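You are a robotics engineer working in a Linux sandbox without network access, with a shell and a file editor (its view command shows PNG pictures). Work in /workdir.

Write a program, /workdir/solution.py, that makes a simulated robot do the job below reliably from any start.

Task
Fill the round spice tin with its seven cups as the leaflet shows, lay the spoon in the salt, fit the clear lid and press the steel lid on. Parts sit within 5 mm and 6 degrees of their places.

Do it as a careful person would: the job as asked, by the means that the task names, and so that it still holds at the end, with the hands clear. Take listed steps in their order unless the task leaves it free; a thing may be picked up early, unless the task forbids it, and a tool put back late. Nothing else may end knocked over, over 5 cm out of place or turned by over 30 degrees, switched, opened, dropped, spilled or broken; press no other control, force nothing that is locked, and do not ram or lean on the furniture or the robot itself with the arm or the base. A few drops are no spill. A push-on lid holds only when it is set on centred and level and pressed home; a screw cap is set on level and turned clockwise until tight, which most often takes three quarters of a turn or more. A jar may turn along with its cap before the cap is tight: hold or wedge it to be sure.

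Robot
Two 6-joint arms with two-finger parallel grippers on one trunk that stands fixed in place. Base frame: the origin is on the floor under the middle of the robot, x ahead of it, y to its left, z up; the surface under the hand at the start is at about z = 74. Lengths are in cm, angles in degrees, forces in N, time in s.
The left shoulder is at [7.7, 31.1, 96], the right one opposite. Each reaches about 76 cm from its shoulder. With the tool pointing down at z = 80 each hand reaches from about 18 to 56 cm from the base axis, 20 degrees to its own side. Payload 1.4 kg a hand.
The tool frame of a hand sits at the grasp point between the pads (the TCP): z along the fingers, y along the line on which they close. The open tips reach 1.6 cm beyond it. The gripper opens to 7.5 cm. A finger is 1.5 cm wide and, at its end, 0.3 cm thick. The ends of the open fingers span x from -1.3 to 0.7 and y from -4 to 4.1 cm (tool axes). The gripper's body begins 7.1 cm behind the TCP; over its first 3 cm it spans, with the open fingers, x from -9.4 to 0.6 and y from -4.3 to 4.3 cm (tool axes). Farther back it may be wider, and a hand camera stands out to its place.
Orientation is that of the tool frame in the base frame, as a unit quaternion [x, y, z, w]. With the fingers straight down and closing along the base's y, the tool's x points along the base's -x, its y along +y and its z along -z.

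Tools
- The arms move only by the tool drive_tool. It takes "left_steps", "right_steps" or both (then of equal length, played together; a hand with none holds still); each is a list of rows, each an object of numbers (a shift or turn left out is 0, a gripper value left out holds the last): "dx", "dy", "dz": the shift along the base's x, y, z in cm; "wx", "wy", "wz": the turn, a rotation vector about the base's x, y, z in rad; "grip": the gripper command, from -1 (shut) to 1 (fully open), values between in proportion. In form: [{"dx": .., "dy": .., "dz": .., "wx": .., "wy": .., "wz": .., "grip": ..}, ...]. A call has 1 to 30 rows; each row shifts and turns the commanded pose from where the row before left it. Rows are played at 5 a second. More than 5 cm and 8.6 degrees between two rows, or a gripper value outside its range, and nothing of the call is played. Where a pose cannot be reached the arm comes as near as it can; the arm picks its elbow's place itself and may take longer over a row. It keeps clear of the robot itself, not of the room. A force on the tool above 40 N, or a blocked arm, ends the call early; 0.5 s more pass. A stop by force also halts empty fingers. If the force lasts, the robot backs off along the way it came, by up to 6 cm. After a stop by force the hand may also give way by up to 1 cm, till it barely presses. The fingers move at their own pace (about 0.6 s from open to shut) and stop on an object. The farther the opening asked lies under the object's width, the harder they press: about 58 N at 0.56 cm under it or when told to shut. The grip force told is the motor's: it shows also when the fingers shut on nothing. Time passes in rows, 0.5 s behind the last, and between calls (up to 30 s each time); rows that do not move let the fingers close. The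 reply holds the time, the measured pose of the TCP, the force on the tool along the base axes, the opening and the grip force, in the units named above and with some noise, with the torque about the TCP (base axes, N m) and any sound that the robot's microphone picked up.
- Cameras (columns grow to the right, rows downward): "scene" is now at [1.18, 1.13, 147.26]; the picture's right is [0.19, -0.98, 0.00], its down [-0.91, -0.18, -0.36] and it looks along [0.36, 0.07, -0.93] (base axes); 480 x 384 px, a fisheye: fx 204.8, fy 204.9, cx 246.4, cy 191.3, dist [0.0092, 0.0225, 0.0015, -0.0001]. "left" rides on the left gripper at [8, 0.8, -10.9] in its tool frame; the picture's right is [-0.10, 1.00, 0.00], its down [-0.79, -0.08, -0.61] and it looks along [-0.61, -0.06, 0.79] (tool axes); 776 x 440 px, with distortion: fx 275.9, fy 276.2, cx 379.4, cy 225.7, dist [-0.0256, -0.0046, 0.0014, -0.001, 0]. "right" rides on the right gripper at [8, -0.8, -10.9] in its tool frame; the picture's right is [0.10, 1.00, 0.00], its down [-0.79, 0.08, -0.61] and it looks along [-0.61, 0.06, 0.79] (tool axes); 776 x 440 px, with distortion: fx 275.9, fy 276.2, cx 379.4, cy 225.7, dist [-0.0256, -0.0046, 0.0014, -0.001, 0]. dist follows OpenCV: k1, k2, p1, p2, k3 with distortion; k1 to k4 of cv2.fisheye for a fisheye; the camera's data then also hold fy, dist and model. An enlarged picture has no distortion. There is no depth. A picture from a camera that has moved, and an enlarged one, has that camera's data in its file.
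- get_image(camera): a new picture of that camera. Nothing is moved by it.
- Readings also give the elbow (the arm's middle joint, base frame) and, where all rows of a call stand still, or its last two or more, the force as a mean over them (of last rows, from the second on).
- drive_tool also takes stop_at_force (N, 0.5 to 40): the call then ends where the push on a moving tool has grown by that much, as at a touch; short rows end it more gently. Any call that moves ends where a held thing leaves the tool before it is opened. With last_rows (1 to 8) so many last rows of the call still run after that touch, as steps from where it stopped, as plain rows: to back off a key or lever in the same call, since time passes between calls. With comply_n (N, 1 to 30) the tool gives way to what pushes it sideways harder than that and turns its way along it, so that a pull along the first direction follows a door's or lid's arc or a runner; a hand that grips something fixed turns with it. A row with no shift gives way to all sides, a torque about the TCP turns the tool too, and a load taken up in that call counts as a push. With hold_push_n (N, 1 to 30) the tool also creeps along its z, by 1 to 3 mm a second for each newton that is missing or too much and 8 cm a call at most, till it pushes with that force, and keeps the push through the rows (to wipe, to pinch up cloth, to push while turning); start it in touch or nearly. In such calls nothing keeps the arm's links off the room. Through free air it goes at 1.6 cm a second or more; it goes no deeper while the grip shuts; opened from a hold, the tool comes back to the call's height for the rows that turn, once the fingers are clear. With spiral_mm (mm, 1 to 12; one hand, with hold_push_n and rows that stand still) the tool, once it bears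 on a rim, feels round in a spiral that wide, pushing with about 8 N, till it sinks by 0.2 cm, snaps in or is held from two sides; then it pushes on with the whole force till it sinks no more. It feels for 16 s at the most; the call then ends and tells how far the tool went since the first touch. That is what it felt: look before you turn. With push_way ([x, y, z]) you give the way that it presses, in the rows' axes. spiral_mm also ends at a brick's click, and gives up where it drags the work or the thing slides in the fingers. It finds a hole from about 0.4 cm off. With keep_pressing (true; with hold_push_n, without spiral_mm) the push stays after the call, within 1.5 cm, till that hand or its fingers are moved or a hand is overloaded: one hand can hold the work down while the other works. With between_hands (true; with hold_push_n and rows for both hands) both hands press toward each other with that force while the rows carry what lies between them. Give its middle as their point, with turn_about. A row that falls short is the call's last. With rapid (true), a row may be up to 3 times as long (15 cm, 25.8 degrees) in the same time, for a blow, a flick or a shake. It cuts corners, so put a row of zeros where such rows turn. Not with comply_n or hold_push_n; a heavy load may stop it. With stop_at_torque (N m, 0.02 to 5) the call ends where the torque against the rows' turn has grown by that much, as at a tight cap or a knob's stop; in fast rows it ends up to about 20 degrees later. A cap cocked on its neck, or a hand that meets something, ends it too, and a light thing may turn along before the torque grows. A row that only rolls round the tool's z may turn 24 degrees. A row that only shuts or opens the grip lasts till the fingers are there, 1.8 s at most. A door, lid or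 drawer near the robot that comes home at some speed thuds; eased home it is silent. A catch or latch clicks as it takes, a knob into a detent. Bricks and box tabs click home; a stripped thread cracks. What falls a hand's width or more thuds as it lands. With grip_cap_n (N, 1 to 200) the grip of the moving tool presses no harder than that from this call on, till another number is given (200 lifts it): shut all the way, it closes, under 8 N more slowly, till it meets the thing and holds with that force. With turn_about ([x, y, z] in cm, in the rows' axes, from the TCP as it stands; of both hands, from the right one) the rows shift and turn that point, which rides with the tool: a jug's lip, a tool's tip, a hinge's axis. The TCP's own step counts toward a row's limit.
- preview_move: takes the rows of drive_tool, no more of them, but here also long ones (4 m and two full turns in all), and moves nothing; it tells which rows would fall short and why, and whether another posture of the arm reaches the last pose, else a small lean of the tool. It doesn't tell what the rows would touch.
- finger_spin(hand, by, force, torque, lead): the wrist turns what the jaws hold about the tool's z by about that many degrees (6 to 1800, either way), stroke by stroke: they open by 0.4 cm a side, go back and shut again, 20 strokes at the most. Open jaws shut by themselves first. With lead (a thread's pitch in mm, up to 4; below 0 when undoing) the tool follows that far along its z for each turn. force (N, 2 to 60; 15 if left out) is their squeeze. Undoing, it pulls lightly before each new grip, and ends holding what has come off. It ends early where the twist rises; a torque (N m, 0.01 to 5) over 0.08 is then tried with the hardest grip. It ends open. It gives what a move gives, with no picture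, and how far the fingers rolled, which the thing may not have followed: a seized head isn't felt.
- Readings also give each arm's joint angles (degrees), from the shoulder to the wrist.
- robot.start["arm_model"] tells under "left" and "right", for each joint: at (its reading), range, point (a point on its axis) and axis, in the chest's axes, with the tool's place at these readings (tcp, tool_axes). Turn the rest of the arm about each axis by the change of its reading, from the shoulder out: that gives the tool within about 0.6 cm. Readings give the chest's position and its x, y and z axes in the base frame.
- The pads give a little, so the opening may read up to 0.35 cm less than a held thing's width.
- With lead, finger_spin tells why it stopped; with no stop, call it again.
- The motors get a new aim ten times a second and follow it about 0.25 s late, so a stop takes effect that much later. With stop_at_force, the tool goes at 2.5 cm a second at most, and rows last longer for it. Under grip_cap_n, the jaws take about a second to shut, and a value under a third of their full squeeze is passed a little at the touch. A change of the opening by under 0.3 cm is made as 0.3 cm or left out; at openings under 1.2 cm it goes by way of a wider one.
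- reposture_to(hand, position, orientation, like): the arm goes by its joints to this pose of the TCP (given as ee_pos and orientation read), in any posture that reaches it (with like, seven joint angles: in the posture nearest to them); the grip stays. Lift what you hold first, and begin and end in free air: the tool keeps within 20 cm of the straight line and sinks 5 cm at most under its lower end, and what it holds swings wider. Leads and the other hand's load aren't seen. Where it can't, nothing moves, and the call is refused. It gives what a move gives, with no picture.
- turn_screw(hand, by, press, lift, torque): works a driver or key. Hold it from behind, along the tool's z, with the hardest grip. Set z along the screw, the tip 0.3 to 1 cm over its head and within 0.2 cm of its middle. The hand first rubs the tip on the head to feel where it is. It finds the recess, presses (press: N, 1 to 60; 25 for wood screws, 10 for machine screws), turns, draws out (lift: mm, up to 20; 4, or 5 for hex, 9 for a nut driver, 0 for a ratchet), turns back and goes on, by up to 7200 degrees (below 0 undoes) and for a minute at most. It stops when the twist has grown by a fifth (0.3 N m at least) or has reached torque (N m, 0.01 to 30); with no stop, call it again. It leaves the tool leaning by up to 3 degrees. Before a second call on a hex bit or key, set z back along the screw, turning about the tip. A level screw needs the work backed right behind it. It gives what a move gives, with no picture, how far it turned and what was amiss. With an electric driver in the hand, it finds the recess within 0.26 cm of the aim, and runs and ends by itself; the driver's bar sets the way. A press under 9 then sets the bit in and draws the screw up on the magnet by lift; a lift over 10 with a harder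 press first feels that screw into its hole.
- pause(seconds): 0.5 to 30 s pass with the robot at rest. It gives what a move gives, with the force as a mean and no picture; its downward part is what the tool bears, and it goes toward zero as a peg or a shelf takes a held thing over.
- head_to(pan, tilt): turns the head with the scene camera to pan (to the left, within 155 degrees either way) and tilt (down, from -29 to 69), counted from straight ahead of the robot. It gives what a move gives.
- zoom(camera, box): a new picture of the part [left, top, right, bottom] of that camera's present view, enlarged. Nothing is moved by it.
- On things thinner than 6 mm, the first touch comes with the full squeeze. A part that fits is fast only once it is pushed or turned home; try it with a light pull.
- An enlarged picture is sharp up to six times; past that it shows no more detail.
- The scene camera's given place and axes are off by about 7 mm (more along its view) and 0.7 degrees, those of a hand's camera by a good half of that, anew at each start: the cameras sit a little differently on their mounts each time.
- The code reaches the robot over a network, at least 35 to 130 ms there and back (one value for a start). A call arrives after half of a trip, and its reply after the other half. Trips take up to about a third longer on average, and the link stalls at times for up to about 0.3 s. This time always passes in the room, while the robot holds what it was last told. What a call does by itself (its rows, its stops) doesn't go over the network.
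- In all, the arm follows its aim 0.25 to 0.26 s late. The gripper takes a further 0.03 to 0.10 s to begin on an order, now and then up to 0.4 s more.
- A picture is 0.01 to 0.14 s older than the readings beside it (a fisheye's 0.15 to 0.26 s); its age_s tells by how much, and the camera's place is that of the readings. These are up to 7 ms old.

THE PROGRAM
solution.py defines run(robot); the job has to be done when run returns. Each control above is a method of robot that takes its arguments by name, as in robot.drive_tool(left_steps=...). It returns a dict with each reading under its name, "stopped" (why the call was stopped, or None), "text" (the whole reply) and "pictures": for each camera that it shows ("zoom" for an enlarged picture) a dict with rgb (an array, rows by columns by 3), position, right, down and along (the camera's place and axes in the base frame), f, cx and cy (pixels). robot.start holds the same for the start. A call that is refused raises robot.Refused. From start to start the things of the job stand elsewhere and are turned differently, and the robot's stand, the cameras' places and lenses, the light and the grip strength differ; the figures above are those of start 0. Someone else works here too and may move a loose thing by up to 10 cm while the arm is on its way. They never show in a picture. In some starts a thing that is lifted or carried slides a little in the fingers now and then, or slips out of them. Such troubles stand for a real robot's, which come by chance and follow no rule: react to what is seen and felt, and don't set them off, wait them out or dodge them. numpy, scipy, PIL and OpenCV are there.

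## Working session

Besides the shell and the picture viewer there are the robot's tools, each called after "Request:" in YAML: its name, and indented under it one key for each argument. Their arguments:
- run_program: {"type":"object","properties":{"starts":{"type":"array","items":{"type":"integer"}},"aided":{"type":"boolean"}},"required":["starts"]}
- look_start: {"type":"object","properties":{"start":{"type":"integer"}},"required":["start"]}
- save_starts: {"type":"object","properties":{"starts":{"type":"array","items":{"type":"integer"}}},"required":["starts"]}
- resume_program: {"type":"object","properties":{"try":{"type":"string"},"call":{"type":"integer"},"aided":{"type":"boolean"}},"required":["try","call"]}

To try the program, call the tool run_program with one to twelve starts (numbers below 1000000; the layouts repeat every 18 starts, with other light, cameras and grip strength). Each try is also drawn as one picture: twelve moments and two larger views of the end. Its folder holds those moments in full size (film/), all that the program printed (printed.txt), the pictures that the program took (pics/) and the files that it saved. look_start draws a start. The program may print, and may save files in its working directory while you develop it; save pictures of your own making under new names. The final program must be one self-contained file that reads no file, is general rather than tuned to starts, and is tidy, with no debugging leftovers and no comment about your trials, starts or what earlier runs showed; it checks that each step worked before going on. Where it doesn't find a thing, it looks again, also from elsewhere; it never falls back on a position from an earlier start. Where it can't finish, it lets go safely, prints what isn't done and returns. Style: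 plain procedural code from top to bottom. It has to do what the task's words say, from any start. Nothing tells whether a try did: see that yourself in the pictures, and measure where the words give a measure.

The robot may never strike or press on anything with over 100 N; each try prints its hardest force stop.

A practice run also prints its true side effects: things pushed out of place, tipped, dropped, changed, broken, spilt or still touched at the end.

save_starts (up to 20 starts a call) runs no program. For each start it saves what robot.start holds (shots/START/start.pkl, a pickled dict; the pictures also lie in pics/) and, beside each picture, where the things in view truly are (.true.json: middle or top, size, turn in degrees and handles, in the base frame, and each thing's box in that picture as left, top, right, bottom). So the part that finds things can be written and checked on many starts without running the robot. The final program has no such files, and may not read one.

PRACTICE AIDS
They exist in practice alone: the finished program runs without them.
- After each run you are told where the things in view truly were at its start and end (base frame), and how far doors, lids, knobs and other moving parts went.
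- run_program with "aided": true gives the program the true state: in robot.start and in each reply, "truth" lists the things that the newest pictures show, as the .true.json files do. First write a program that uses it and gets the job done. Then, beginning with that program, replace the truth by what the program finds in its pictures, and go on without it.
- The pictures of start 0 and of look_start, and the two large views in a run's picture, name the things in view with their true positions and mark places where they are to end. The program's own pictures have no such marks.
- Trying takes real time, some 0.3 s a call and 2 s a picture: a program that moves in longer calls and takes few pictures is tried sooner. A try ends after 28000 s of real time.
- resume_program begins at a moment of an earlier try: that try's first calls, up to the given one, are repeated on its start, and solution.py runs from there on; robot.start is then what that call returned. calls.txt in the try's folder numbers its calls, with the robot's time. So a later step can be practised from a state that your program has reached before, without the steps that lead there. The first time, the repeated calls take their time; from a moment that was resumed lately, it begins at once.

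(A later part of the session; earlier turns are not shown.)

```bash
cd /workdir && cat src/40_plan.py src/50_handle.py
```

```text
# ---------------------------------------------------------------- choosing a grip
# A hold is a thing as it lies in a hand's tool axes. A station is a place where a thing is taken or
# set down: its "centre", the "turns" that it may have there and the fingers' "spare" opening.
# A station in or on the tin also has the thing's final "place".

def new_hold(kind, hand, width, pitch, point, yaw=0, at=ZERO, odd=0):
    """The hold with this point of the tool at a point of the thing, and the tool so pitched and turned.
    odd: how much room, in cm, it must gain to be worth choosing."""
    rot = tool_turn(yaw, pitch).T
    return dict(new_thing(kind, point - rot @ at, rot), hand=hand, width=width, odd=odd + ((pitch - 15) / 80) ** 2)


def new_station(centre, turns, spare):
    return {"centre": centre, "turns": np.reshape(turns, (-1, 3, 3)), "spare": spare}


def grip_point(pitch, inset, depth):
    """The point, in tool axes, that lies depth above the fingers' ends and inset from their straight edge."""
    return np.array([EDGE_X - inset, 0, END_Z]) + depth * UP @ tool_turn(0, pitch)


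def tool_pose(hold, centre, rot):
    """The tool's pose that has a held thing at this pose."""
    tool = rot @ hold["rot"].T
    return centre - tool @ hold["centre"], tool


def any_heading(rot):
    return swing(UP, rot[:, 2]) @ np.array([spin(yaw) for yaw in range(-180, 180, 5)])


def finger_points(gap):
    """Points on the outer faces of both fingers."""
    return np.array([[x, side * (gap / 2 + max(END_THICK + THICKENS * back, 0.42 * back - 0.2)), END_Z - back]
                     for back in (0, 0.45, 0.9, 1.3, 1.8, 2.3, 2.7, 3.1, 3.6, 4.4, 5.5, 7) for side in (-1, 1)
                     for x in np.linspace(EDGE_X, EDGE_X - max(END_WIDTH + WIDENS * back, 1.5), 3 if back < 2 else 5)])


BODY_POINTS = np.array([[x, y, z] for x in (-9.4, -6, -3, 0.6) for y in (-4.3, 0, 4.3) for z in (-7.1, -10)]
                       + [[x, y, z] for x in (7.3, 10.1) for y in (-2, 0, 2) for z in (-13.2, -11.8, -10.4)])


def obstacles(w, at):
    """What the hand must miss near a place: (top's centre, inner radius, outer radius, margin).
    A wall round the place counts as thick, so that no finger can straddle it."""
    within = in_tin(w, at)
    things = [(w["tin"]["centre"], TIN_R - 0.18, TIN_R, 0.1 if within else 0.8)]
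    things += [(cup["centre"] + CUP_R * size(level(cup["rot"][:, 2])) * UP, CUP_R - CUP_WALL, CUP_R,
                0 if within and in_tin(w, cup["centre"]) else 0.6) for cup in w["cups"].values()]
    return [(top, inner, outer + 1.5, margin) if apart(top, at) < outer else (top, -9, outer, margin)
            for top, inner, outer, margin in things if apart(top, at) < outer + 17]


def distance_to(beside, above):
    return np.where((beside > 0) & (above > 0), np.hypot(beside, above), np.maximum(beside, above)).min(1)


def ease(w, arm, pos, rot, hand, things):
    """How much room, in cm, each pose leaves to the things, the trunk and the ends of the arm's reach."""
    reach = np.minimum(inverse(arm, pos, rot)[1], inverse(arm, pos + 5 * UP, rot)[1] + 3)
    result, near = (reach - 8) / 30 - 9 * (reach < 1), reach >= 1
    points = np.float32(pos[near, None] + hand @ rot[near].transpose(0, 2, 1))
    height = points[..., 2] - TABLE_Z
    rooms = [result[near], height[:, -len(BODY_POINTS):].min(1) - BOARD_H - 1, height.min(1) + 0.4,
             distance_to(beyond_board(w, points), height - BOARD_H) + 0.4,
             (distance_to(points[..., 0] - TRUNK_X, points[..., 2] - TRUNK_Z) - 2.5) / 3]
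    for top, inner, outer, margin in things:
        out = np.hypot(points[..., 0] - top[0], points[..., 1] - top[1])
        rooms.append(distance_to(np.maximum(out - outer, inner - out), points[..., 2] - top[2]) - margin)
    result[near] = np.min(rooms, 0)
    return result


def rate(w, holds, station):
    """The station, with the room that each hold leaves in each turn, and with each hold's best turn."""
    things, rooms, best = obstacles(w, station["centre"]), [], []
    for hold in holds:
        arm, hand = w[hold["hand"]], np.r_[finger_points(hold["width"] + station["spare"]), BODY_POINTS]
        pos, rot = tool_pose(hold, station["centre"], station["turns"])
        rooms.append(ease(w, arm, pos, rot, hand, things))
        best.append(np.argmax(np.minimum(rooms[-1], 0.8) + rot[:, :, 1] @ np.cross(UP, unit(pos[0] - arm["shoulder"])) / 50))
    rooms = np.array(rooms)
    return dict(station, rooms=rooms, room=np.minimum(rooms[range(len(holds)), best], 0.6), rots=station["turns"][best])


def free_stops(w, radius, height, spare):
    """Stations where a thing of this radius and height can stand clear of the others."""
    others = [(cup["centre"], CUP_R) for cup in w["cups"].values()] + [(w["tin"]["centre"], TIN_R)]
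    if w["spoon"]:
        others.append((w["spoon"]["centre"], HANDLE_END))
    return [new_station(spot + height * UP, any_heading(np.eye(3)), spare) for spot in w["spots"]
            if all(apart(spot, centre) > radius + r + 1.8 for centre, r in others)]


def best_move(holds, start, end):
    """The hold that leaves most room at both of two rated stations, with those stations and that room."""
    room = np.minimum(start["room"], end["room"])
    k = np.argmax(room - [hold["odd"] for hold in holds])
    return {"hold": holds[k], "room": room[k],
            "start": dict(start, rot=start["rots"][k]), "end": dict(end, rot=end["rots"][k])}


def plan_move(w, holds, start, end, stops):
    """The move from start to end or, if no one grip suits both, to the best stop on the way.
    Grips like one that has failed at this start are left out."""
    failed = [hold for hold, centre in w["failed"] if apart(centre, start["centre"]) < 1]
    holds = [hold for hold in holds if not any(
        hold["hand"] == bad["hand"] and size(hold["rot"] - bad["rot"]) < 0.3 for bad in failed)] or holds
    start, end = rate(w, holds, start), rate(w, holds, end)
    move = best_move(holds, start, end)
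    room = move["room"] + 0.1
    if room < min(start["room"].max(), end["room"].max(), 0.3):
        for stop in sorted(stops, key=lambda stop: apart(stop["centre"], end["centre"])):
            stop = rate(w, holds, stop)
            if holds[0]["turns"][2]:
                legs = [np.minimum(stop["rooms"], other["room"][:, None]).max(0) for other in (start, end)]
                suits = sum(np.roll(np.minimum(*legs), k) for k in range(-4, 5))
                stop = rate(w, holds, dict(stop, turns=stop["turns"][[suits.argmax()]]))
            first = best_move(holds, start, stop)
            least = min(first["room"], best_move(holds, stop, end)["room"])
            if least > room:
                move, room = first, least + 0.03
    return move


# ---------------------------------------------------------------- taking and setting down

def pose_over(arm, station, height):
    return tool_pose(arm["hold"], station["centre"] + height * UP, station["rot"])


def approach(w, arm, station, stages, look):
    """Come down to a station in stages (height, accuracy); at each, look and set the hand right."""
    for height, within in stages:
        pos, rot = pose_over(arm, station, height)
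        above = pos + UP * max(pose_of(arm)[0][2] - pos[2], 0)
        if not (go(w, arm, above, rot, 2 * within) and creep(w, arm, pos, rot, 0.7 + height / 5)):
            return False
        for _ in range(4):
            if not look(height):
                return False
            dbg("stage", height, off_by(arm, *pose_over(arm, station, height)), "est", held_thing(arm)["centre"])  #DBG
            truth(w)  #DBG
            if off_by(arm, *pose_over(arm, station, height)) < 1.4 * within:
                break
            if not go(w, arm, *pose_over(arm, station, height), within):
                return False
    return True


def look_into_tin(w, arm, rot):
    """Bring the hand over the tin, where its camera sees the whole rim, and find the tin."""
    if not travel(w, arm, w["tin"]["centre"] - rot[:, 2] * 7.5 / -rot[2, 2], rot):
        return False
    if not locate(w, arm, w["tin"], 3.5, 8):
        return False
    arm["offsets"].append(arm["offset"])
    return True


def lies_inside(w, thing):
    return in_tin(w, thing["centre"]) and thing["centre"][2] < w["tin"]["centre"][2] - 0.5


def reach_for(w, move, thing):
    """Bring the open fingers to either side of a thing. Tells whether they got there."""
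    station, arm, inside = move["start"], w[move["hold"]["hand"]], lies_inside(w, thing)
    arm["hold"] = move["hold"]
    pos, rot = pose_over(arm, station, 0)
    park(w, w[arm["other"]])
    if not (look_into_tin(w, arm, rot) if inside else travel(w, arm, pos + 7 * UP, rot)):
        return False
    if len(arm["fingers"]) < 4 and arm["gap"] > OPEN - 0.3:
        sight_fingers(w, arm)
    if not (inside or locate(w, arm, thing, 3.5, 9)):
        return False
    set_gap(w, arm, arm["hold"]["width"] + station["spare"])
    if not approach(w, arm, station, ((4.4, 0.1), (1.7, 0.1)) if inside else ((3.5, 0.3), (1.6, 0.12)),
                    lambda height: locate(w, arm, tin_and_cups(w, arm) if inside else thing, 0.8, 4)):
        return False
    arm["offsets"].append(arm["offset"])
    creep(w, arm, pos, rot)
    miss = (pos - pose_of(arm)[0]) @ rot
    arm["hold"] = dict(arm["hold"], centre=arm["hold"]["centre"] + miss * [1, 0, 1])
    return size(miss) < 0.6


def take(w, move, thing, force):
    """Grip a thing and lift it clear. Tells whether the hand holds it."""
    arm, inside = w[move["hold"]["hand"]], lies_inside(w, thing)
    w["failed"].append((move["hold"], thing["centre"]))
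    if not reach_for(w, move, thing):
        return False
    set_gap(w, arm, 0, force)
    arm["loaded"] = True
    truth(w)  #DBG
    if not (holding(arm) and rise(w, arm, 1.4) and rise(w, arm, 6 if inside else 3, 1.5)):
        return False
    truth(w)  #DBG
    w["failed"] = []
    if not inside:
        forget_sightings(arm)
    return sight_held(w, arm)


def let_go(w, arm, station):
    """Open the fingers and draw the hand straight up."""
    if arm["loaded"]:
        arm["loaded"] = False
        set_gap(w, arm, arm["hold"]["width"] + station["spare"])
    truth(w)  #DBG
    if arm["pos"][2] < HIGH - 4:
        rise(w, arm, 1.4)
        rise(w, arm, HIGH - 3.5 - arm["pos"][2], 1.5)
    truth(w)  #DBG


def set_in_tin(w, arm, station, stages, lead=ZERO):
    """Lower the held thing to its place in the tin, or as near to the floor as the fingers find room.
    It comes down from a point that lies lead beside the place. Tells whether it got there."""
    def look(height):
        return locate(w, arm, tin_and_cups(w, arm), 0.8, 4) and (height == stages[-1][0] or sight_held(w, arm))

    if not (look_into_tin(w, arm, pose_over(arm, station, 0)[1]) and sight_held(w, arm)):
        return False
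    for short in np.arange(-0.05, 0.8, 0.1):
        rated = rate(w, [arm["hold"]], dict(station, centre=station["place"] + short * UP))
        if rated["room"][0] > 0.18:
            break
    station = dict(station, centre=station["place"], rot=rated["rots"][0])
    dbg("room now", rated["room"][0], "short", short, bearing(station["rot"][:, 0]))  #DBG
    if rated["room"][0] < -0.3 or not approach(w, arm, dict(station, centre=station["place"] + lead), stages, look):
        return False
    pos, rot = pose_over(arm, station, short)
    creep(w, arm, pos, rot, 0.5)
    dbg("down", pose_of(arm)[0] - pos, "est", held_thing(arm)["centre"])  #DBG
    truth(w)  #DBG
    return pose_of(arm)[0][2] - pos[2] < 0.7


def set_on_ground(w, arm, station):
    """Stand the held thing at a free spot, feeling for the ground."""
    forget_sightings(arm)
    if travel(w, arm, *pose_over(arm, station, 2.2)) and holding(arm):
        push_down(w, arm, 2, 16)
    dbg("ground", pose_of(arm)[0] - pose_over(arm, station, 0)[0], w["reply"]["text"][:200].replace("\n", "|"))  #DBG
    truth(w)  #DBG


def find_tin_again(w, arm):
    """Carry the load aside and look for the tin, which may have been moved. Tells how far it went."""
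    before, side = w["tin"]["centre"], np.sign(arm["shoulder"][1])
    inside = [cup for cup in w["cups"].values() if in_tin(w, cup["centre"])]
    aside, rot = before + [-8, 30 * side, 10], pose_of(arm)[1]
    rise(w, arm, max(HIGH - 2 - arm["pos"][2], 0.1))
    travel(w, arm, aside, spin(bearing(aside - arm["shoulder"]) - yaw_of(rot)) @ rot)
    survey(w)
    for cup in inside:
        cup["centre"] = cup["centre"] + w["tin"]["centre"] - before
    dbg("TIN AGAIN", w["tin"]["centre"] - before)  #DBG
    return w["tin"]["centre"] - before


def deliver(w, move, stops, put, *how):
    """Set the held thing down where the move ends; if that fails twice, on a free spot. Then let go."""
    arm, end = w[move["hold"]["hand"]], move["end"]
    for _ in range(2 * ("place" in end)):
        if put(w, arm, end, *how) or not holding(arm):
            return let_go(w, arm, end)
        shift = find_tin_again(w, arm)
        end = dict(end, centre=end["centre"] + shift, place=end["place"] + shift)
    if "place" in end:
        dbg("FALLBACK")  #DBG
        end = max((rate(w, [arm["hold"]], stop) for stop in stops or [move["start"]]),
                  key=lambda stop: stop["room"][0] + apart(stop["centre"], w["tin"]["centre"]) / 50)
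        end["rot"] = end["rots"][0]
    set_on_ground(w, arm, end)
    let_go(w, arm, end)
```

```bash
cd /workdir && cat src/60_cups.py src/70_spoon.py src/80_lids.py src/90_run.py
```

```text
# ---------------------------------------------------------------- the cups

CUP_HOLDS = [new_hold("cup", hand, 2 * CUP_R, pitch, grip_point(pitch, inset, 0.9))
             for hand in HANDS for pitch in range(0, 65, 5) for inset in (0.25, 0.6, 0.95)]


def place_of(w, name):
    """Where the middle of a cup's rim belongs."""
    middle = w["tin"]["centre"] - (TIN_H - TIN_FLOOR - CUP_H) * UP
    return middle + RING_R * heading(RING[name]) if name in RING else middle


def roomiest_near(w, place):
    """The place, shifted a little away from a cup that stands too near it."""
    options = place + np.array([[x, y, 0] for x in np.linspace(-0.2, 0.2, 21) for y in np.linspace(-0.2, 0.2, 21)])
    gaps = [TIN_R - TIN_WALL - CUP_R - np.linalg.norm(level(options - w["tin"]["centre"]), axis=1)]
    gaps += [np.linalg.norm(level(options - cup["centre"]), axis=1) - 2 * CUP_R for cup in w["cups"].values()]
    return options[np.argmax(np.minimum(np.min(gaps, 0), 0.25) - 0.5 * np.linalg.norm(options - place, axis=1))]


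def cup_station(w, centre, rot=np.eye(3)):
    return new_station(centre, any_heading(rot), 0.45 if in_tin(w, centre) else OPEN - 2 * CUP_R)


def move_cup(w, name):
    """Take a cup to its place, or to a spot from which another grip can take it there."""
    cup = w["cups"].pop(name)
    place, stops = roomiest_near(w, place_of(w, name)), free_stops(w, CUP_R, CUP_H, 2)
    move = plan_move(w, CUP_HOLDS, cup_station(w, cup["centre"], cup["rot"]),
                     dict(cup_station(w, place + 0.3 * UP), place=place), stops)
    show_move(w, name + " cup", move)  #DBG
    w["cups"][name] = cup
    taken = take(w, move, cup, 20)
    del w["cups"][name]
    if taken:
        deliver(w, move, stops, set_in_tin, ((7.4, 0.15), (4.7, 0.1), (1.5, 0.1)))
    else:
        let_go(w, w[move["hold"]["hand"]], move["start"])


def sits_right(w, name):
    cup = w["cups"][name]
    return apart(cup["centre"], place_of(w, name)) < 0.55 and tilt_of(cup) < 6


def fill_tin(w):
    """Put the cups in, in the leaflet's order, looking over all of them after each move."""
    moves = dict.fromkeys(CUPS, 0)
    survey(w, lambda w, plan: find_cups(w, plan) and find_spoon(w, plan))
    while len(w["cups"]) == len(CUPS):
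        dbg("SURVEY", w["tin"]["centre"], "%.2f" % w["tin"]["cover"], *["%s %s %.2f" % (n[:3], (c["centre"] - place_of(w, n))[:2], c.get("cover", 0)) for n, c in w["cups"].items() if in_tin(w, c["centre"])])  #DBG
        astray = [name for name in CUPS if not sits_right(w, name)]
        if not astray:
            return True
        moves[astray[0]] += 1
        if moves[astray[0]] > 6:
            break
        move_cup(w, astray[0])
        survey(w, find_cups)
    return False


# ---------------------------------------------------------------- the spoon

SPOON_MIDDLE = np.array([(HANDLE_END - BOWL_R) / 2, 0, 0])
SPOON_HOLDS = [new_hold("spoon", hand, 2 * HANDLE_HALF, pitch, np.array([0, 0, END_Z - depth]), yaw,
                        np.array([2.2, 0, 0]), odd=(0.5 - depth) * 1.2 + yaw / 3000)
               for hand in HANDS for yaw in (0, 180) for pitch in range(-20, 50, 5) for depth in (0.5, 0.3)]
END_HOLDS = [new_hold("spoon", hand, BOWL_R + HANDLE_END, pitch, np.array([x, 0, END_Z - 0.5]), yaw, SPOON_MIDDLE)
             for hand in HANDS for yaw in (-90, 90) for pitch in range(-30, 50, 5) for x in (-0.1, 0.3)]


def spoon_place(w):
    """The station where the spoon lies in the middle of the salt."""
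    place = w["cups"]["salt"]["centre"] - SALT_DEPTH * UP + SPOON_H * UP - spin(SPOON_BEARING) @ SPOON_MIDDLE
    return dict(new_station(place, spin(SPOON_BEARING), 0.7), place=place)


def come_to_rest(w, spoon):
    """The spoon, slid along the head camera's line of sight to where it rests on the table or the board."""
    eye = w["lens"]["scene"]["position"] - w["head_error"]
    underside = np.r_[SPOON_TOP[:, 0], SPOON_FOOT[:, 0], circle(-0.62 * UP, UP, 0.93, 16), circle(-SPOON_H * UP, UP, 0.6, 16)]
    for z in np.arange(TABLE_Z, TABLE_Z + 4, 0.05):
        centre = eye + (spoon["centre"] - eye) * (z - eye[2]) / (spoon["centre"][2] - eye[2])
        points = centre + underside @ spoon["rot"].T
        if (points[:, 2] > TABLE_Z + BOARD_H * (beyond_board(w, points) < -0.3) - 0.1).all():
            break
    return dict(spoon, centre=centre)


def spoon_viewpoints(w, spoon):
    """Up to four (arm, position, turn) from which a hand's camera sees the spoon, each from another side.
    Those that look along the handle come first."""
    looks, offs = [hold for hold in SPOON_HOLDS[::2] if 14 < angle(hold["rot"][2], -UP) < 41], np.arange(-80, 81, 20)
    station = new_station(spoon["centre"] + 5.5 * UP, [spin(bearing(spoon["rot"][:, 0]) + off) for off in offs], 6)
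    rooms, chosen = rate(w, looks, station)["rooms"], []
    scores = np.minimum(rooms, 0.3) - np.abs(offs) / 150 - [[abs(look["rot"][0, 2] + 0.5) / 2] for look in looks]
    for k, j in zip(*np.unravel_index(np.argsort(-scores, axis=None), scores.shape)):
        pos, rot = tool_pose(looks[k], station["centre"], station["turns"][j])
        if rooms[k, j] > 0 and all(angle(rot[:, 1], other[:, 1]) > 35 for _, _, other in chosen):
            chosen.append((w[looks[k]["hand"]], pos, rot))
    return chosen[:4]


def study_spoon(w, spoon):
    """The spoon with its tilt, which only a hand's camera can tell; None if that doesn't find it."""
    yaw = bearing(spoon["rot"][:, 0])
    for arm, pos, rot in spoon_viewpoints(w, spoon):
        dbg("study", arm["hand"], wrap(yaw_of(rot) - yaw), angle(rot[:, 2], -UP))  #DBG
        park(w, w[arm["other"]])
        if not travel(w, arm, pos, rot):
            return None
        if len(arm["fingers"]) < 4:
            sight_fingers(w, arm)
        view = hand_view(w, arm, around(spoon, (3, 3, 2, 0, 0, 0)))
        bowls = [bowl for bowl in grey_patches(view, spoon["centre"], 8) if apart(bowl, spoon["centre"]) < 4]
        seen = fit_spoon(view, bowls[:2], (yaw - 12, yaw + 12), 1.8, KINDS["spoon"]["outline"])
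        if seen:
            spoon = come_to_rest(w, dict(seen, centre=spoon["centre"]))
            correct(arm, seen, spoon)
            dbg("spoon", spoon["centre"] + spoon["rot"] @ (SPOON_MIDDLE - 0.45 * UP), "yaw", bearing(spoon["rot"][:, 0]), "pitch/roll", np.degrees(np.arcsin(spoon["rot"][2, :2])))  #DBG
            return spoon
    return None


def move_spoon(w):
    """Take the spoon to the salt, or first lay it where another grip can take it there."""
    spoon, w["spoon"] = w["spoon"], None
    inside = in_tin(w, spoon["centre"])
    spoon = spoon if inside else study_spoon(w, spoon)
    if not spoon:
        return
    stops = free_stops(w, HANDLE_END, SPOON_H, 1.6)
    start = new_station(spoon["centre"], spoon["rot"], 0.9 if inside else 1.8)
    move = plan_move(w, SPOON_HOLDS + END_HOLDS * (tilt_of(spoon) > 15), start, spoon_place(w), stops)
    show_move(w, "little spice spoon", move)  #DBG
    if take(w, move, spoon, 15):
        deliver(w, move, stops, set_in_tin, ((4.8, 0.15), (2.4, 0.1)), -0.3 * heading(SPOON_BEARING))
    else:
        let_go(w, w[move["hold"]["hand"]], start)


def find_spoon_again(w, plan):
    """Find the spoon in the salt, lying flat or caught on the rim by either end, or else outside the tin."""
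    if not find_cups(w, plan):
        return False
    salt = w["cups"]["salt"]["centre"] + (SPOON_H - SALT_DEPTH) * UP
    guesses = [dict(new_thing("spoon", salt + lift * UP - (SPOON_MIDDLE[0] - out) * heading(yaw),
                              spin(yaw) @ turn([0, pitch, 0])), outline=SPOON_TOP)
               for yaw in range(0, 360, 30) for pitch, lift, out in ((0, 0, 0), (-0.5, 0.2, 0.5), (0.45, 1.5, -0.9))]
    w["spoon"] = best_fit(plan, guesses, (0.6, 0.7, 0.1, 5, 6, 18), 0.0)
    dbg("in salt?", w["spoon"]["cover"], w["spoon"]["centre"] - spoon_place(w)["place"], bearing(w["spoon"]["rot"][:, 0]), tilt_of(w["spoon"]))  #DBG
    w["spoon"]["outline"] = KINDS["spoon"]["outline"]
    return w["spoon"]["cover"] > 0.68 or find_spoon(w, plan)


def spoon_lies_right(w):
    spoon = w["spoon"]
    return (apart(spoon["centre"], spoon_place(w)["place"]) < 0.5 and tilt_of(spoon) < 12
            and abs(wrap(bearing(spoon["rot"][:, 0]) - SPOON_BEARING)) < 5.5)


def lay_spoon(w):
    """Lay the spoon in the salt, looking after each move."""
    for moves in range(8):
        if not survey(w, find_spoon_again):
            break
        if spoon_lies_right(w):
            return True
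        if moves < 7:
            move_spoon(w)
    return False


# ---------------------------------------------------------------- the lids

def lid_place(w, kind):
    """The station where a lid rests in or on the tin."""
    place = w["tin"]["centre"] + LIDS[kind]["home"] * UP
    return dict(new_station(place, any_heading(np.eye(3)), 2), place=place)


def fit_at_any_depth(view, thing, reach, tilt, least):
    """The thing as the head camera shows it, sought at several depths along the line of sight."""
    guesses = [slid_to(view, thing, thing["centre"][2] + rise) for rise in np.linspace(-reach, reach, int(4 * reach) + 1)]
    best = best_fit(view, guesses, (reach, reach, 0.3, tilt, tilt, 0), 0)
    return best and best_fit(view, [slid_to(view, best, best["centre"][2] + rise) for rise in (-0.5, 0, 0.5)],
                             (0.5, 0.5, 0.3, 2, 2, 0), least)


def locate_lid(w, arm, high):
    """Tie the hand's pose to the head camera's picture of the held lid, which hides the tin from the
    hand's camera; from high up, also see that the tin is still there. Tells whether all was seen."""
    lid, (reach, tilt) = held_thing(arm), (2, 9) if high else (0.5, 3)
    view = scene_view(w, np.r_[around(lid, (reach + 0.5,) * 3 + (0, 0, 0)), around(w["tin"], (1, 1, 1, 0, 0, 0))])
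    seen = fit_at_any_depth(view, lid, reach, tilt, 0.55)
    tin = fit_thing(view, w["tin"], (1, 1, 0, 0, 0, 0))
    dbg("lid seen", seen and seen["cover"], "tin", tin["cover"], tin["centre"] - w["tin"]["centre"])  #DBG
    if not (holding(arm) and seen) or high and (tin["cover"] < 0.25 or apart(tin["centre"], w["tin"]["centre"]) > 0.3):
        return False
    correct(arm, dict(lid, rot=swing(UP, lid["rot"][:, 2])), dict(seen, rot=swing(UP, seen["rot"][:, 2])))
    return True


def set_on_rim(w, arm, station):
    """Bring the held steel lid centred and level over the tin and lower it onto the rim. If its skirt
    catches, draw it toward the side that stands high. Tells whether it went on."""
    rated = rate(w, [arm["hold"]], station)
    station = dict(station, rot=rated["rots"][0])
    if rated["room"][0] < -0.3 or not (travel(w, arm, *pose_over(arm, station, 6.5)) and sight_held(w, arm)):
        return False
    if not approach(w, arm, station, ((6.5, 0.4), (3.3, 0.08)), lambda height: locate_lid(w, arm, height > 5)):
        return False
    go(w, arm, *pose_over(arm, station, 1.6), 0.08)
    for _ in range(4):
        creep(w, arm, *pose_over(arm, station, -0.1), 0.45)
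        if not sight_held(w, arm):
            break
        lid = held_thing(arm)
        dbg("lid down", lid["centre"] - station["place"], np.degrees(lid["rot"][:2, 2]), w["reply"][arm["hand"] + "_ft_force"])  #DBG
        truth(w)  #DBG
        if lid["centre"][2] - station["place"][2] + 9 * size(level(lid["rot"][:, 2])) < 0.55:
            return True
        station["centre"] = station["centre"] - 0.2 * unit(level(lid["rot"][:, 2]))
    return False


def lid_on_tin(w, kind):
    """The lid as the head camera shows it on the tin, or None."""
    for hand in HANDS:
        park(w, w[hand])
    lid = new_thing(kind, lid_place(w, kind)["place"])
    view = scene_view(w, around(lid, (4, 4, 3, 0, 0, 0)))
    lid = (best_fit(view, [lid], (0.6, 0.6, 0.3, 2, 2, 0), 0.6)
           or fit_at_any_depth(view, dict(lid, centre=lid["centre"] + UP), 2.5, 12, 0.5))
    dbg("ON TIN", *([lid["cover"], lid["centre"] - lid_place(w, kind)["place"], tilt_of(lid), has_knob(view, lid, kind)] if lid else []))  #DBG
    return lid if lid and has_knob(view, lid, kind) else None


def lid_holds(kind):
    return [new_hold(kind, hand, KNOB_WIDTH, pitch, grip_point(pitch, 0.7, 1.1), at=LIDS[kind]["knob"] * UP,
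                     odd=pitch / 200) for hand in HANDS for pitch in range(0, 45, 5)]


def fit_lid(w, kind, put, *how):
    """Take a lid by its knob and put it on, till it is seen to lie centred and level."""
    lid = None
    for _ in range(5):
        if not lid and not survey(w, find_lid, kind):
            return False
        lid = lid or w[kind]
        move = plan_move(w, lid_holds(kind), new_station(lid["centre"], any_heading(lid["rot"]), 3), lid_place(w, kind), [])
        show_move(w, {"clear lid": "clear inner lid", "steel lid": "spice tin lid"}[kind], move)  #DBG
        if take(w, move, lid, 45):
            deliver(w, move, [], put, *how)
        else:
            let_go(w, w[move["hold"]["hand"]], move["start"])
        w[kind] = lid = lid_on_tin(w, kind)
        if lid and size(lid["centre"] - lid_place(w, kind)["place"]) < 0.6 and tilt_of(lid) < 2:
            return True
    return False


def press_lid(w):
    """Press the steel lid home with a fingertip on either side of its knob."""
    lid, holds = w["steel lid"], lid_holds("steel lid")
    station = rate(w, holds, new_station(lid["centre"], any_heading(np.eye(3)), 1.5))
    move = best_move(holds, station, station)
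    arm = w[move["hold"]["hand"]]
    show_move(w, "spice tin lid", move)  #DBG
    if not reach_for(w, move, lid):
        return False
    for force in (3, 30, 30, 3):  #DBG
        push_down(w, arm, force, 25)  #DBG
        dbg("PRESS", force, pose_of(arm)[0] - lid["centre"], angle(arm["rot"][:, 2], -UP), w["reply"][arm["hand"] + "_ft_force"], w["reply"].get("sound"), [l for l in w["reply"]["text"].split("\n") if not l.startswith(("left_", "right_", "chest", "head", "time"))])  #DBG
        truth(w)  #DBG
    let_go(w, arm, station)
    lid_on_tin(w, "steel lid")
    return True


# ---------------------------------------------------------------- the job

def truth(w):  #DBG
    T = {t["name"]: t for t in w["reply"].get("truth", [])}  #DBG
    w.setdefault("T", {}).update(T)  #DBG
    if w.get("now") in T and "round spice tin" in w["T"]:  #DBG
        t, tin = T[w["now"]], w["T"]["round spice tin"]  #DBG
        dbg("   truth", np.array(t["centre"]) - tin["centre"] + w["tin"]["centre"] + ({"little spice spoon": 0.45, "clear inner lid": -0.65, "spice tin lid": -0.25}.get(w["now"], 2) - 3.4) * UP - (1.15 * heading(t["yaw"]) if "spoon" in w["now"] else 0), t["tilt"], t["yaw"], "tin", tin["centre"])  #DBG
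def show_move(w, name, move):  #DBG
    w["now"], h = name, move["hold"]  #DBG
    dbg("====", name, h["hand"], "pitch %.0f yaw %.0f w %.1f" % (np.degrees(np.arcsin(-h["rot"][0, 2])), yaw_of(h["rot"].T), h["width"]), h["centre"], "room %.2f" % move["room"], move["start"]["centre"], "%.0f" % bearing(move["start"]["rot"][:, 0]), "->", move["end"]["centre"], "%.0f" % bearing(move["end"]["rot"][:, 0]), "TIN" if in_tin(w, move["end"]["centre"]) else "STOP")  #DBG
def new_world(robot):
    """All that the program knows: both arms, the cameras and the things as last seen."""
    w = {"robot": robot, "lens": dict(robot.start["pictures"]), "head": None, "cups": {}, "spoon": None,
         "failed": []}
    WW["w"] = w  #DBG
    for hand in HANDS:
        w[hand] = read_arm(robot.start["arm_model"][hand], np.array(robot.start["chest position"]))
    note(w, robot.start)
    for hand, other in zip(HANDS, HANDS[::-1]):
        arm, picture = w[hand], w["lens"][hand]
        eye = (picture["position"] - arm["pos"]) @ arm["rot"]
        arm.update(hand=hand, other=other, offset=ZERO, tilt=np.eye(3), offsets=[ZERO], slack=np.zeros(6), parked=False, loaded=False,
                   fingers=[], eye=eye, eye_as_read=eye, axes=camera_axes(picture) @ arm["rot"])
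    return w


def run(robot):
    w = new_world(robot)
    steps = [("the cups in the tin", fill_tin),
             ("the spoon in the salt", lay_spoon),
             ("the clear lid fitted", lambda w: fit_lid(w, "clear lid", set_in_tin, ((6.5, 0.2), (3.3, 0.1)))),
             ("the steel lid set on", lambda w: fit_lid(w, "steel lid", set_on_rim)),
             ("the steel lid pressed home", press_lid)]
    while steps and steps[0][1](w):
        steps.pop(0)
    for hand in HANDS:
        park(w, w[hand])
    print("Not done: " + ", ".join(name for name, _ in steps) if steps else "Done.")
```

```bash
cd /workdir && cat src/20_vision.py src/22_things.py src/30_hand.py
```

```text
# ---------------------------------------------------------------- pictures

def camera_axes(picture):
    return Rotation.from_matrix([picture[key] for key in ("right", "down", "along")]).as_matrix()


def tones(rgb):
    """Brightness and two colour differences, on a log scale so that the light matters little."""
    mix = np.float32([[0.33, -1, 0.6], [0.34, 0, -1.2], [0.33, 1, 0.6]])
    return np.log(rgb.astype(np.float32) + 14) @ mix


def new_view(picture, eye, axes):
    return {"rgb": picture["rgb"], "tones": cv2.GaussianBlur(tones(picture["rgb"]), (0, 0), 0.7),
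            "edges": None, "eye": eye, "axes": axes, "f": picture["f"], "middle": np.array([picture["cx"], picture["cy"]])}


def project(view, points):
    p = (points - view["eye"]) @ view["axes"].T
    return view["middle"] + view["f"] * p[..., :2] / np.maximum(p[..., 2:], 1e-3)


def in_view(view, px, margin=0):
    return ((px >= margin) & (px <= np.array(view["rgb"].shape[1::-1]) - 1 - margin)).all(-1)


def sample(image, px):
    px = np.clip(px, -1e4, 1e4).astype(np.float32)
    return cv2.remap(image, px[..., 0], px[..., 1], cv2.INTER_LINEAR, borderMode=cv2.BORDER_REPLICATE)


def zoom_on(w, camera, eye, axes, points):
    """An enlarged picture that holds these points, for a camera at this pose."""
    lens = w["lens"][camera]
    p = (points - eye) @ axes.T
    off = np.maximum(np.linalg.norm(p[:, :2], axis=1), 1e-6)
    theta = np.arctan2(off, p[:, 2])
    spread = theta * (1 + 0.02 * theta ** 2) if camera == "scene" else np.tan(np.minimum(theta, 1.3))
    px = [lens["cx"], lens["cy"]] + lens["f"] * p[:, :2] * (spread / off)[:, None]
    whole = np.array(lens["rgb"].shape[1::-1], float)
    px = np.clip(px, 0, whole)
    half = np.clip((px.max(0) - px.min(0)) / 2, 24, whole / 2)
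    half = np.clip(half, half.max() / 1.75, whole / 2)
    middle = np.clip((px.max(0) + px.min(0)) / 2, half, whole - half)
    box = [int(v) for v in np.r_[np.ceil(middle - half), np.floor(middle + half)]]
    return w["robot"].zoom(camera=camera, box=box)["pictures"]["zoom"]


def cropped(view, points):
    px = np.clip(project(view, points), 0, view["rgb"].shape[1::-1])
    left, top = np.minimum(px.min(0), np.array(view["rgb"].shape[1::-1]) - 16).astype(int)
    right, bottom = np.maximum(px.max(0), [left + 16, top + 16]).astype(int)
    view.setdefault("marks", [])  #DBG
    part = dict(view, middle=view["middle"] - [left, top], edges=None)
    part.update({key: view[key][top:bottom, left:right] for key in ("rgb", "tones")})
    return part


def tone_at(view, points):
    return np.median(sample(view["tones"], project(view, points)[None])[0], 0)


def edge_maps(view):
    """At half size and for 8 directions across: how clearly a sharp edge passes each pixel."""
    if view["edges"] is None:
        sharp = view["tones"] - cv2.GaussianBlur(view["tones"], (0, 0), 2.5)
        gx, gy = cv2.Sobel(sharp, -1, 1, 0) / 4, cv2.Sobel(sharp, -1, 0, 1) / 4
        xx, xy, yy = (cv2.pyrDown((a * b) @ np.ones(3, np.float32)) for a, b in ((gx, gx), (gx, gy), (gy, gy)))
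        grain = 0.02 + 2 * cv2.blur(np.sqrt(np.maximum((xx + yy) / 2 - np.hypot((xx - yy) / 2, xy), 0)), (7, 7))
        edges, (v, u) = [], np.mgrid[-3:4, -3:4]
        for c, s, _ in heading(np.arange(8) * 22.5):
            line = np.exp(-(c * u + s * v) ** 2 - (c * v - s * u) ** 2 / 12)
            across = float(2 * (c * c - s * s)) * (xx - yy) + float(8 * c * s) * xy - xx - yy
            edges.append(np.sqrt(np.maximum(cv2.filter2D(across, -1, line / line.sum()), 0)))
        edges = np.array(edges)
        view["edges"] = np.float32(edges / (edges + grain))
    return view["edges"]


def way_of(across):
    return np.round(np.arctan2(across[:, 1], across[:, 0]) * 8 / np.pi).astype(int) % 8


def widened(maps, pixels):
    box = (int(pixels) | 1,) * 2
    return np.array([cv2.blur(cv2.dilate(m, np.ones(box, np.uint8)), box) for m in maps])


def edge_profiles(view, px, across, offsets):
    """How clearly an edge passes at these offsets from each point."""
    spots, along = px[:, None] + offsets[:, None] * across[:, None], across[:, None, ::-1] * [1, -1]
    tone = sum(sample(view["tones"], spots + k * along) for k in range(-3, 4, 2)) / 4
    step = np.roll(tone, -3, 1) - np.roll(tone, 3, 1)
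    step[:, :3] = step[:, -3:] = 0
    step = np.maximum(np.linalg.norm(step, axis=-1) - np.linalg.norm(np.median(step, 1, keepdims=True), axis=-1), 0)
    peak = cv2.dilate(step, np.ones((1, 11), np.uint8)) + 1e-6
    return (step / peak) ** 3 * peak ** 2 / (peak ** 2 + 0.05 ** 2) * in_view(view, spots, 3)


# ---------------------------------------------------------------- fitting outlines to pictures
# An outline is an array of points by 3 by 3: each point, the line's direction there, and half the
# width of the line, if it is a band with two edges such as the top of a thin wall.

def ring(centre, normal, radius, band=0.0, count=72):
    out = circle(np.zeros(3), normal, 1, count)
    return np.stack([centre + radius * out, np.cross(normal, out), band / 2 * out], 1)


def line(a, b, count):
    return np.array([[a + (b - a) * (k + 0.5) / count, unit(b - a), np.zeros(3)] for k in range(count)])


def moved(outline, rot, shift):
    result = outline @ rot.T
    result[:, 0] += shift
    return result


def edges_of(view, outline):
    """The outline's edges that are in view: (their points, offsets in pixels, directions across)."""
    outline = outline[in_view(view, project(view, outline[:, 0]), 4)]
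    points = outline[:, 0]
    px = project(view, points)
    across = unit(project(view, points + 0.01 * outline[:, 1]) - px)[:, ::-1] * [1, -1]
    half = np.abs(dot(project(view, points + outline[:, 2]) - px, across))
    band = outline[:, 2].any(1)
    half = (np.maximum(half, 1.1) * band)[:, None] * across
    return np.r_[points, points[band]], np.r_[half, -half[band]], np.r_[across, across[band]]


def fit_outline(view, outline, limits):
    """The turn and the shift that lay an outline on the picture's edges, and the share of it that the
    picture then bears out. limits: 3 in cm and 3 in degrees, along and about the outline's axes."""
    rng, limits = np.random.default_rng(0), np.r_[limits[:3], np.radians(limits[3:])] + 1e-6
    points, beside, across = edges_of(view, outline)
    if len(points) < 16:
        return np.eye(3), np.zeros(3), 0.0

    def pixels(x, points):
        x = x * limits
        return project(view, x[:, None, :3] + points @ turn(x[:, 3:]).transpose(0, 2, 1))

    def slopes(x):
        return dot(pixels(x + 1e-3 * np.eye(6), points) - pixels(x[None], points), across) / 1e-3

    def improve(x, score, spread, rounds):
        """Random steps, each of which moves the outline by about so many pixels."""
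        for _ in range(rounds):
            y = x[:, None] + rng.normal(size=(len(x), 32, 6)) / np.hypot(gains / spread, 4) @ modes
            y[:, 0] = x
            s = (score(y.reshape(-1, 6)).reshape(len(x), -1) - 0.01 * dot(y, y) - (np.abs(y) > 1.3).any(-1))
            x = y[np.arange(len(x)), s.argmax(1)]
        return x[np.argsort(-s.max(1))], s.max()

    def rough(x):
        px = np.clip((pixels(x, points[few]) + beside[few]) / 2 + 0.5, 0, np.array(maps.shape[:0:-1]) - 1).astype(int)
        return maps[way, px[..., 1], px[..., 0]].mean(1)

    _, gains, modes = np.linalg.svd(slopes(np.zeros(6)).T / np.sqrt(len(points)), full_matrices=False)
    few = np.unique(np.linspace(0, len(points) - 1, 91).astype(int))
    way, slack = way_of(across[few]), 2.0
    while np.prod(np.maximum(gains / slack, 1)) > 400:
        slack *= 1.6
    x, maps = rng.uniform(-1, 1, (6000, 6)), widened(edge_maps(view), slack)
    x[0] = 0
    x = x[np.argsort(0.01 * dot(x, x) - rough(x))[:64]]
    while slack > 1.9:
        maps = widened(edge_maps(view), slack)
        x = improve(x, rough, slack / 3, 3)[0][:max(len(x) * 2 // 3, 12)]
        slack /= 1.6

    def polish(x0, spreads):
        points, beside, across = edges
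        profiles = edge_profiles(view, pixels(x0[None], points)[0] + beside, across, np.arange(-40, 41) / 4)
        slope, x = slopes(x0), np.tile(x0, (6, 1))
        for spread in spreads:
            smooth = cv2.GaussianBlur(profiles, (21, 1), 0.5 + 2 * spread)
            x, best = improve(x, lambda y: smooth[np.arange(len(points)), np.clip(
                40.5 + 4 * (y - x0) @ slope, 0, 80).astype(int)].mean(1), spread, 3)
        return best, x[0], profiles[np.arange(len(points)), np.clip(40.5 + 4 * (x[0] - x0) @ slope, 0, 80).astype(int)]

    def renew(x):
        rot, shift = turn(x[3:] * limits[3:]), x[:3] * limits[:3]
        points, beside, across = edges_of(view, moved(outline, rot, shift))
        return (points - shift) @ rot, beside, across

    edges = points, beside, across = renew(x[0])
    if len(points) < 16:
        return np.eye(3), np.zeros(3), 0.0
    x = max((polish(start, (1.5, 0.8, 0.4)) for start in x[:6]), key=lambda result: result[0])[1]
    _, x, clear = polish(x, (0.5, 0.25, 0.12, 0.06))
    view.setdefault("marks", []).append((pixels(x[None], points)[0] + beside - view["middle"], clear > 0.25))  #DBG
    return turn(x[3:] * limits[3:]), x[:3] * limits[:3], float(np.minimum(2 * clear, 1).mean())


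# ---------------------------------------------------------------- things
# A thing is a dict with its "outline", its "centre" (the middle of its top) and its turn "rot".

def polygon(corners, spacing):
    corners = np.array(corners, float)
    return np.concatenate([line(a, b, int(size(b - a) / spacing) + 1) for a, b in zip(corners, corners[1:])])


def kind(outline, least, slides=None, turns=(1, 1, 0), faces=ZERO):
    """least: the share of the outline that a picture must bear out. slides: how far the thing may
    move in the fingers, along and about its axes. turns: how well a turn about each axis shows.
    faces: the side from which each point of the outline shows."""
    return {"outline": outline, "least": least, "slides": slides, "turns": np.array(turns), "faces": faces}


SPOON_TOP = np.r_[ring(ZERO, UP, BOWL_R - 0.05, 0.1, 28),
                  polygon([[x, y * HANDLE_HALF, 0] for x, y in ((BOWL_R, -1), (HANDLE_END, -1), (HANDLE_END, 1),
                                                               (BOWL_R, 1))], 0.1)]
SPOON_FOOT = polygon([[HANDLE_END, y * HANDLE_HALF, z * SPOON_H] for y, z in ((-1, 0), (-1, -1), (1, -1), (1, 0))], 0.12)
BOWL_SIDE = polygon([[x, 0, z] for x, z in ((-BOWL_R, 0), (-0.93, -0.62), (-0.6, -SPOON_H), (0.6, -SPOON_H),
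                                            (0.93, -0.62), (BOWL_R, 0))], 0.15)
DISC, BEVEL, SKIRT = ring(ZERO, UP, 8.74, 0, 130), ring(-0.33 * UP, UP, 9.06, 0, 130), ring(-1.33 * UP, UP, 9.06, 0, 70)
KINDS = {
    "cup": kind(ring(ZERO, UP, CUP_R - CUP_WALL / 2, CUP_WALL, 60), 0.4, (0.8, 0.2, 0.8, 4, 14, 0)),
    "tin": kind(ring(ZERO, UP, TIN_R - TIN_WALL / 2, TIN_WALL, 150), 0.33),
    "clear lid": kind(ring(ZERO, UP, 8.22, 0.46, 120), 0.35, (0.8, 0.4, 0.8, 5, 10, 0)),
    "steel lid": kind(np.r_[DISC, BEVEL, SKIRT], 0.35, (0.8, 0.4, 0.8, 5, 10, 0), faces=np.r_[
        0 * DISC[:, 0], unit(level(BEVEL[:, 0])) + 0.6 * UP, unit(level(SKIRT[:, 0])) - 0.2 * UP]),
    "board": kind(polygon(BOARD_HALF * np.sqrt(2) * heading(np.arange(45, 406, 90)), 1.4), 0.3),
    "spoon": kind(np.r_[SPOON_TOP, SPOON_FOOT, BOWL_SIDE], 0.45, (0.6, 0.15, 0.4, 10, 12, 0), (0.2, 0.2, 1))}


def new_thing(name, centre, rot=np.eye(3)):
    return dict(KINDS[name], centre=np.array(centre, float), rot=rot)


def outline_of(thing):
    return moved(thing["outline"], thing["rot"], thing["centre"])


def tilt_of(thing):
    return angle(thing["rot"][:, 2], UP)


def around(thing, limits):
    """Points that a picture must hold to show a thing anywhere within these limits."""
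    points = thing["outline"][::3, 0]
    reach = np.add(limits[:3], 0.4 + np.abs(points).max() * np.radians(limits[5]))
    corners = reach * [[x, y, z] for x in (-1, 1) for y in (-1, 1) for z in (-0.7, 0.7)]
    return thing["centre"] + (points[:, None] + corners).reshape(-1, 3) @ thing["rot"].T


def fit_thing(view, thing, limits):
    """The thing as the picture shows it, within limits along and about its own axes."""
    view = cropped(view, around(thing, limits))
    view.update(eye=(view["eye"] - thing["centre"]) @ thing["rot"], axes=view["axes"] @ thing["rot"])
    shows = dot(thing["faces"], view["eye"] - thing["outline"][:, 0]) >= 0
    rot, shift, cover = fit_outline(view, thing["outline"][shows], limits)
    return dict(thing, centre=thing["centre"] + thing["rot"] @ shift, rot=thing["rot"] @ rot, cover=cover)


# ---------------------------------------------------------------- the hand's camera

def hand_view(w, arm, points):
    """An enlarged picture of these points by the hand's camera."""
    pos, rot = pose_of(arm)
    picture = zoom_on(w, arm["hand"], pos + rot @ arm["eye"], arm["axes"] @ rot.T, points)
    arm["rot"] = camera_axes(picture).T @ arm["axes"]
    arm["pos"] = picture["position"] - arm["rot"] @ arm["eye_as_read"]
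    pos, rot = pose_of(arm)
    view = new_view(picture, pos + rot @ arm["eye"], arm["axes"] @ rot.T)
    keep(view)  #DBG
    return view


def finger_outline(gap):
    """The edges of both fingertips, in tool axes."""
    corners = np.array([[EDGE_X, gap / 2 + END_THICK + 1.6 * THICKENS, END_Z - 1.6],
                        [EDGE_X, gap / 2 + END_THICK, END_Z], [EDGE_X, gap / 2, END_Z],
                        [EDGE_X - END_WIDTH, gap / 2, END_Z], [EDGE_X - END_WIDTH - WIDENS, gap / 2, END_Z - 1]])
    one = np.concatenate([line(a, b, count) for a, b, count in zip(corners, corners[1:], (10, 6, 6, 6))])
    return np.r_[one, one * [1, -1, 1]]


def sight_fingers(w, arm):
    """Find where the camera sits on the hand from the outline of the open fingertips."""
    pos, rot = pose_of(arm)
    outline = finger_outline(arm["gap"])
    points = outline[:, 0]
    view = hand_view(w, arm, pos + np.r_[points * [1, 1.35, 1] + [1.5, 0, 1], points - [1.5, 0, 1]] @ rot.T)
    view.update(eye=arm["eye_as_read"], axes=arm["axes"], tones=cv2.GaussianBlur(view["tones"], (0, 0), 1.0))
    across = unit(project(view, points + 0.01 * outline[:, 1]) - project(view, points))[:, ::-1] * [2.5, -2.5]
    arm["fingers"].append((view, points, across))

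    def score(shifts):
        total = 0
        for seen, edge, out in arm["fingers"]:
            px = project(seen, edge - shifts[:, None])
            step = np.linalg.norm(sample(seen["tones"], px + out) - sample(seen["tones"], px - out), axis=-1)
            total = total + (step / (step + 0.6)).mean(1)
        return total

    shift = climb(score, [1.3, 1.3, 1.3])
    arm["eye"] = arm["eye_as_read"] + shift
    view["marks"].append((project(view, points - shift) - view["middle"], np.ones(len(points), bool)))  #DBG
    dbg("fingers", arm["hand"], shift, score(shift[None]) / len(arm["fingers"]))  #DBG


def correct(arm, seen, known):
    """Set the hand's pose right: what seemed to lie at one pose lies at another."""
    fix = known["rot"] @ seen["rot"].T
    dbg("   fix", (known["centre"] - seen["centre"]), np.degrees(turn_vector(fix)), "cover %.2f" % seen.get("cover", 0))  #DBG
    arm["offset"] = known["centre"] + fix @ (pose_of(arm)[0] - seen["centre"]) - arm["pos"]
    arm["tilt"] = fix @ arm["tilt"]


def locate(w, arm, thing, reach, tilt):
    """Tie the hand's pose to a thing whose place is known. Tells whether the thing was seen."""
    limits = np.r_[reach, reach, 0.7 * reach + 0.1, tilt * thing["turns"]]
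    seen = fit_thing(hand_view(w, arm, around(thing, limits)), thing, limits)
    if seen["cover"] > thing["least"]:
        correct(arm, seen, thing)
    else: dbg("NOT SEEN", seen["cover"], seen["centre"] - thing["centre"])  #DBG
    return seen["cover"] > thing["least"]


def tin_and_cups(w, arm):
    """The tin's rim and as much of its cups' rims as the hand's camera can see, as one thing."""
    pos, rot = pose_of(arm)
    eye, tin, rims = pos + rot @ arm["eye"], w["tin"], [outline_of(w["tin"])]
    for cup in w["cups"].values():
        if in_tin(w, cup["centre"]):
            rim = outline_of(cup)
            passing = eye + (rim[:, 0] - eye) * (tin["centre"][2] - eye[2]) / (cup["centre"][2] - eye[2])
            rims.append(rim[np.linalg.norm(passing - tin["centre"], axis=1) < TIN_R - 0.3])
    ring_begun = any(apart(rim[:, 0].mean(0), tin["centre"]) > CUP_R for rim in rims[1:] if len(rim) > 15)
    return dict(tin, outline=moved(np.concatenate(rims), np.eye(3), -tin["centre"]), least=0.25,
                turns=np.array([1, 1, ring_begun]))


def held_thing(arm):
    pos, rot = pose_of(arm)
    return dict(arm["hold"], centre=pos + rot @ arm["hold"]["centre"], rot=rot @ arm["hold"]["rot"])


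def holding(arm):
    return arm["loaded"] and abs(arm["gap"] + 0.1 - arm["hold"]["width"]) < 0.4


def sight_held(w, arm):
    """See how the thing lies in the fingers. Tells whether it is there."""
    if not holding(arm):
        return False
    limits = arm["hold"]["slides"]
    view = hand_view(w, arm, around(held_thing(arm), limits))
    seen, (pos, rot) = fit_thing(view, held_thing(arm), limits), pose_of(arm)
    dbg("   held", (seen["centre"] - pos) @ rot - arm["hold"]["centre"], np.degrees(turn_vector(arm["hold"]["rot"].T @ rot.T @ seen["rot"])), "cover %.2f" % seen["cover"], arm["gap"])  #DBG
    if seen["cover"] > seen["least"]:
        arm["hold"] = dict(seen, centre=(seen["centre"] - pos) @ rot, rot=rot.T @ seen["rot"])
    return True
```

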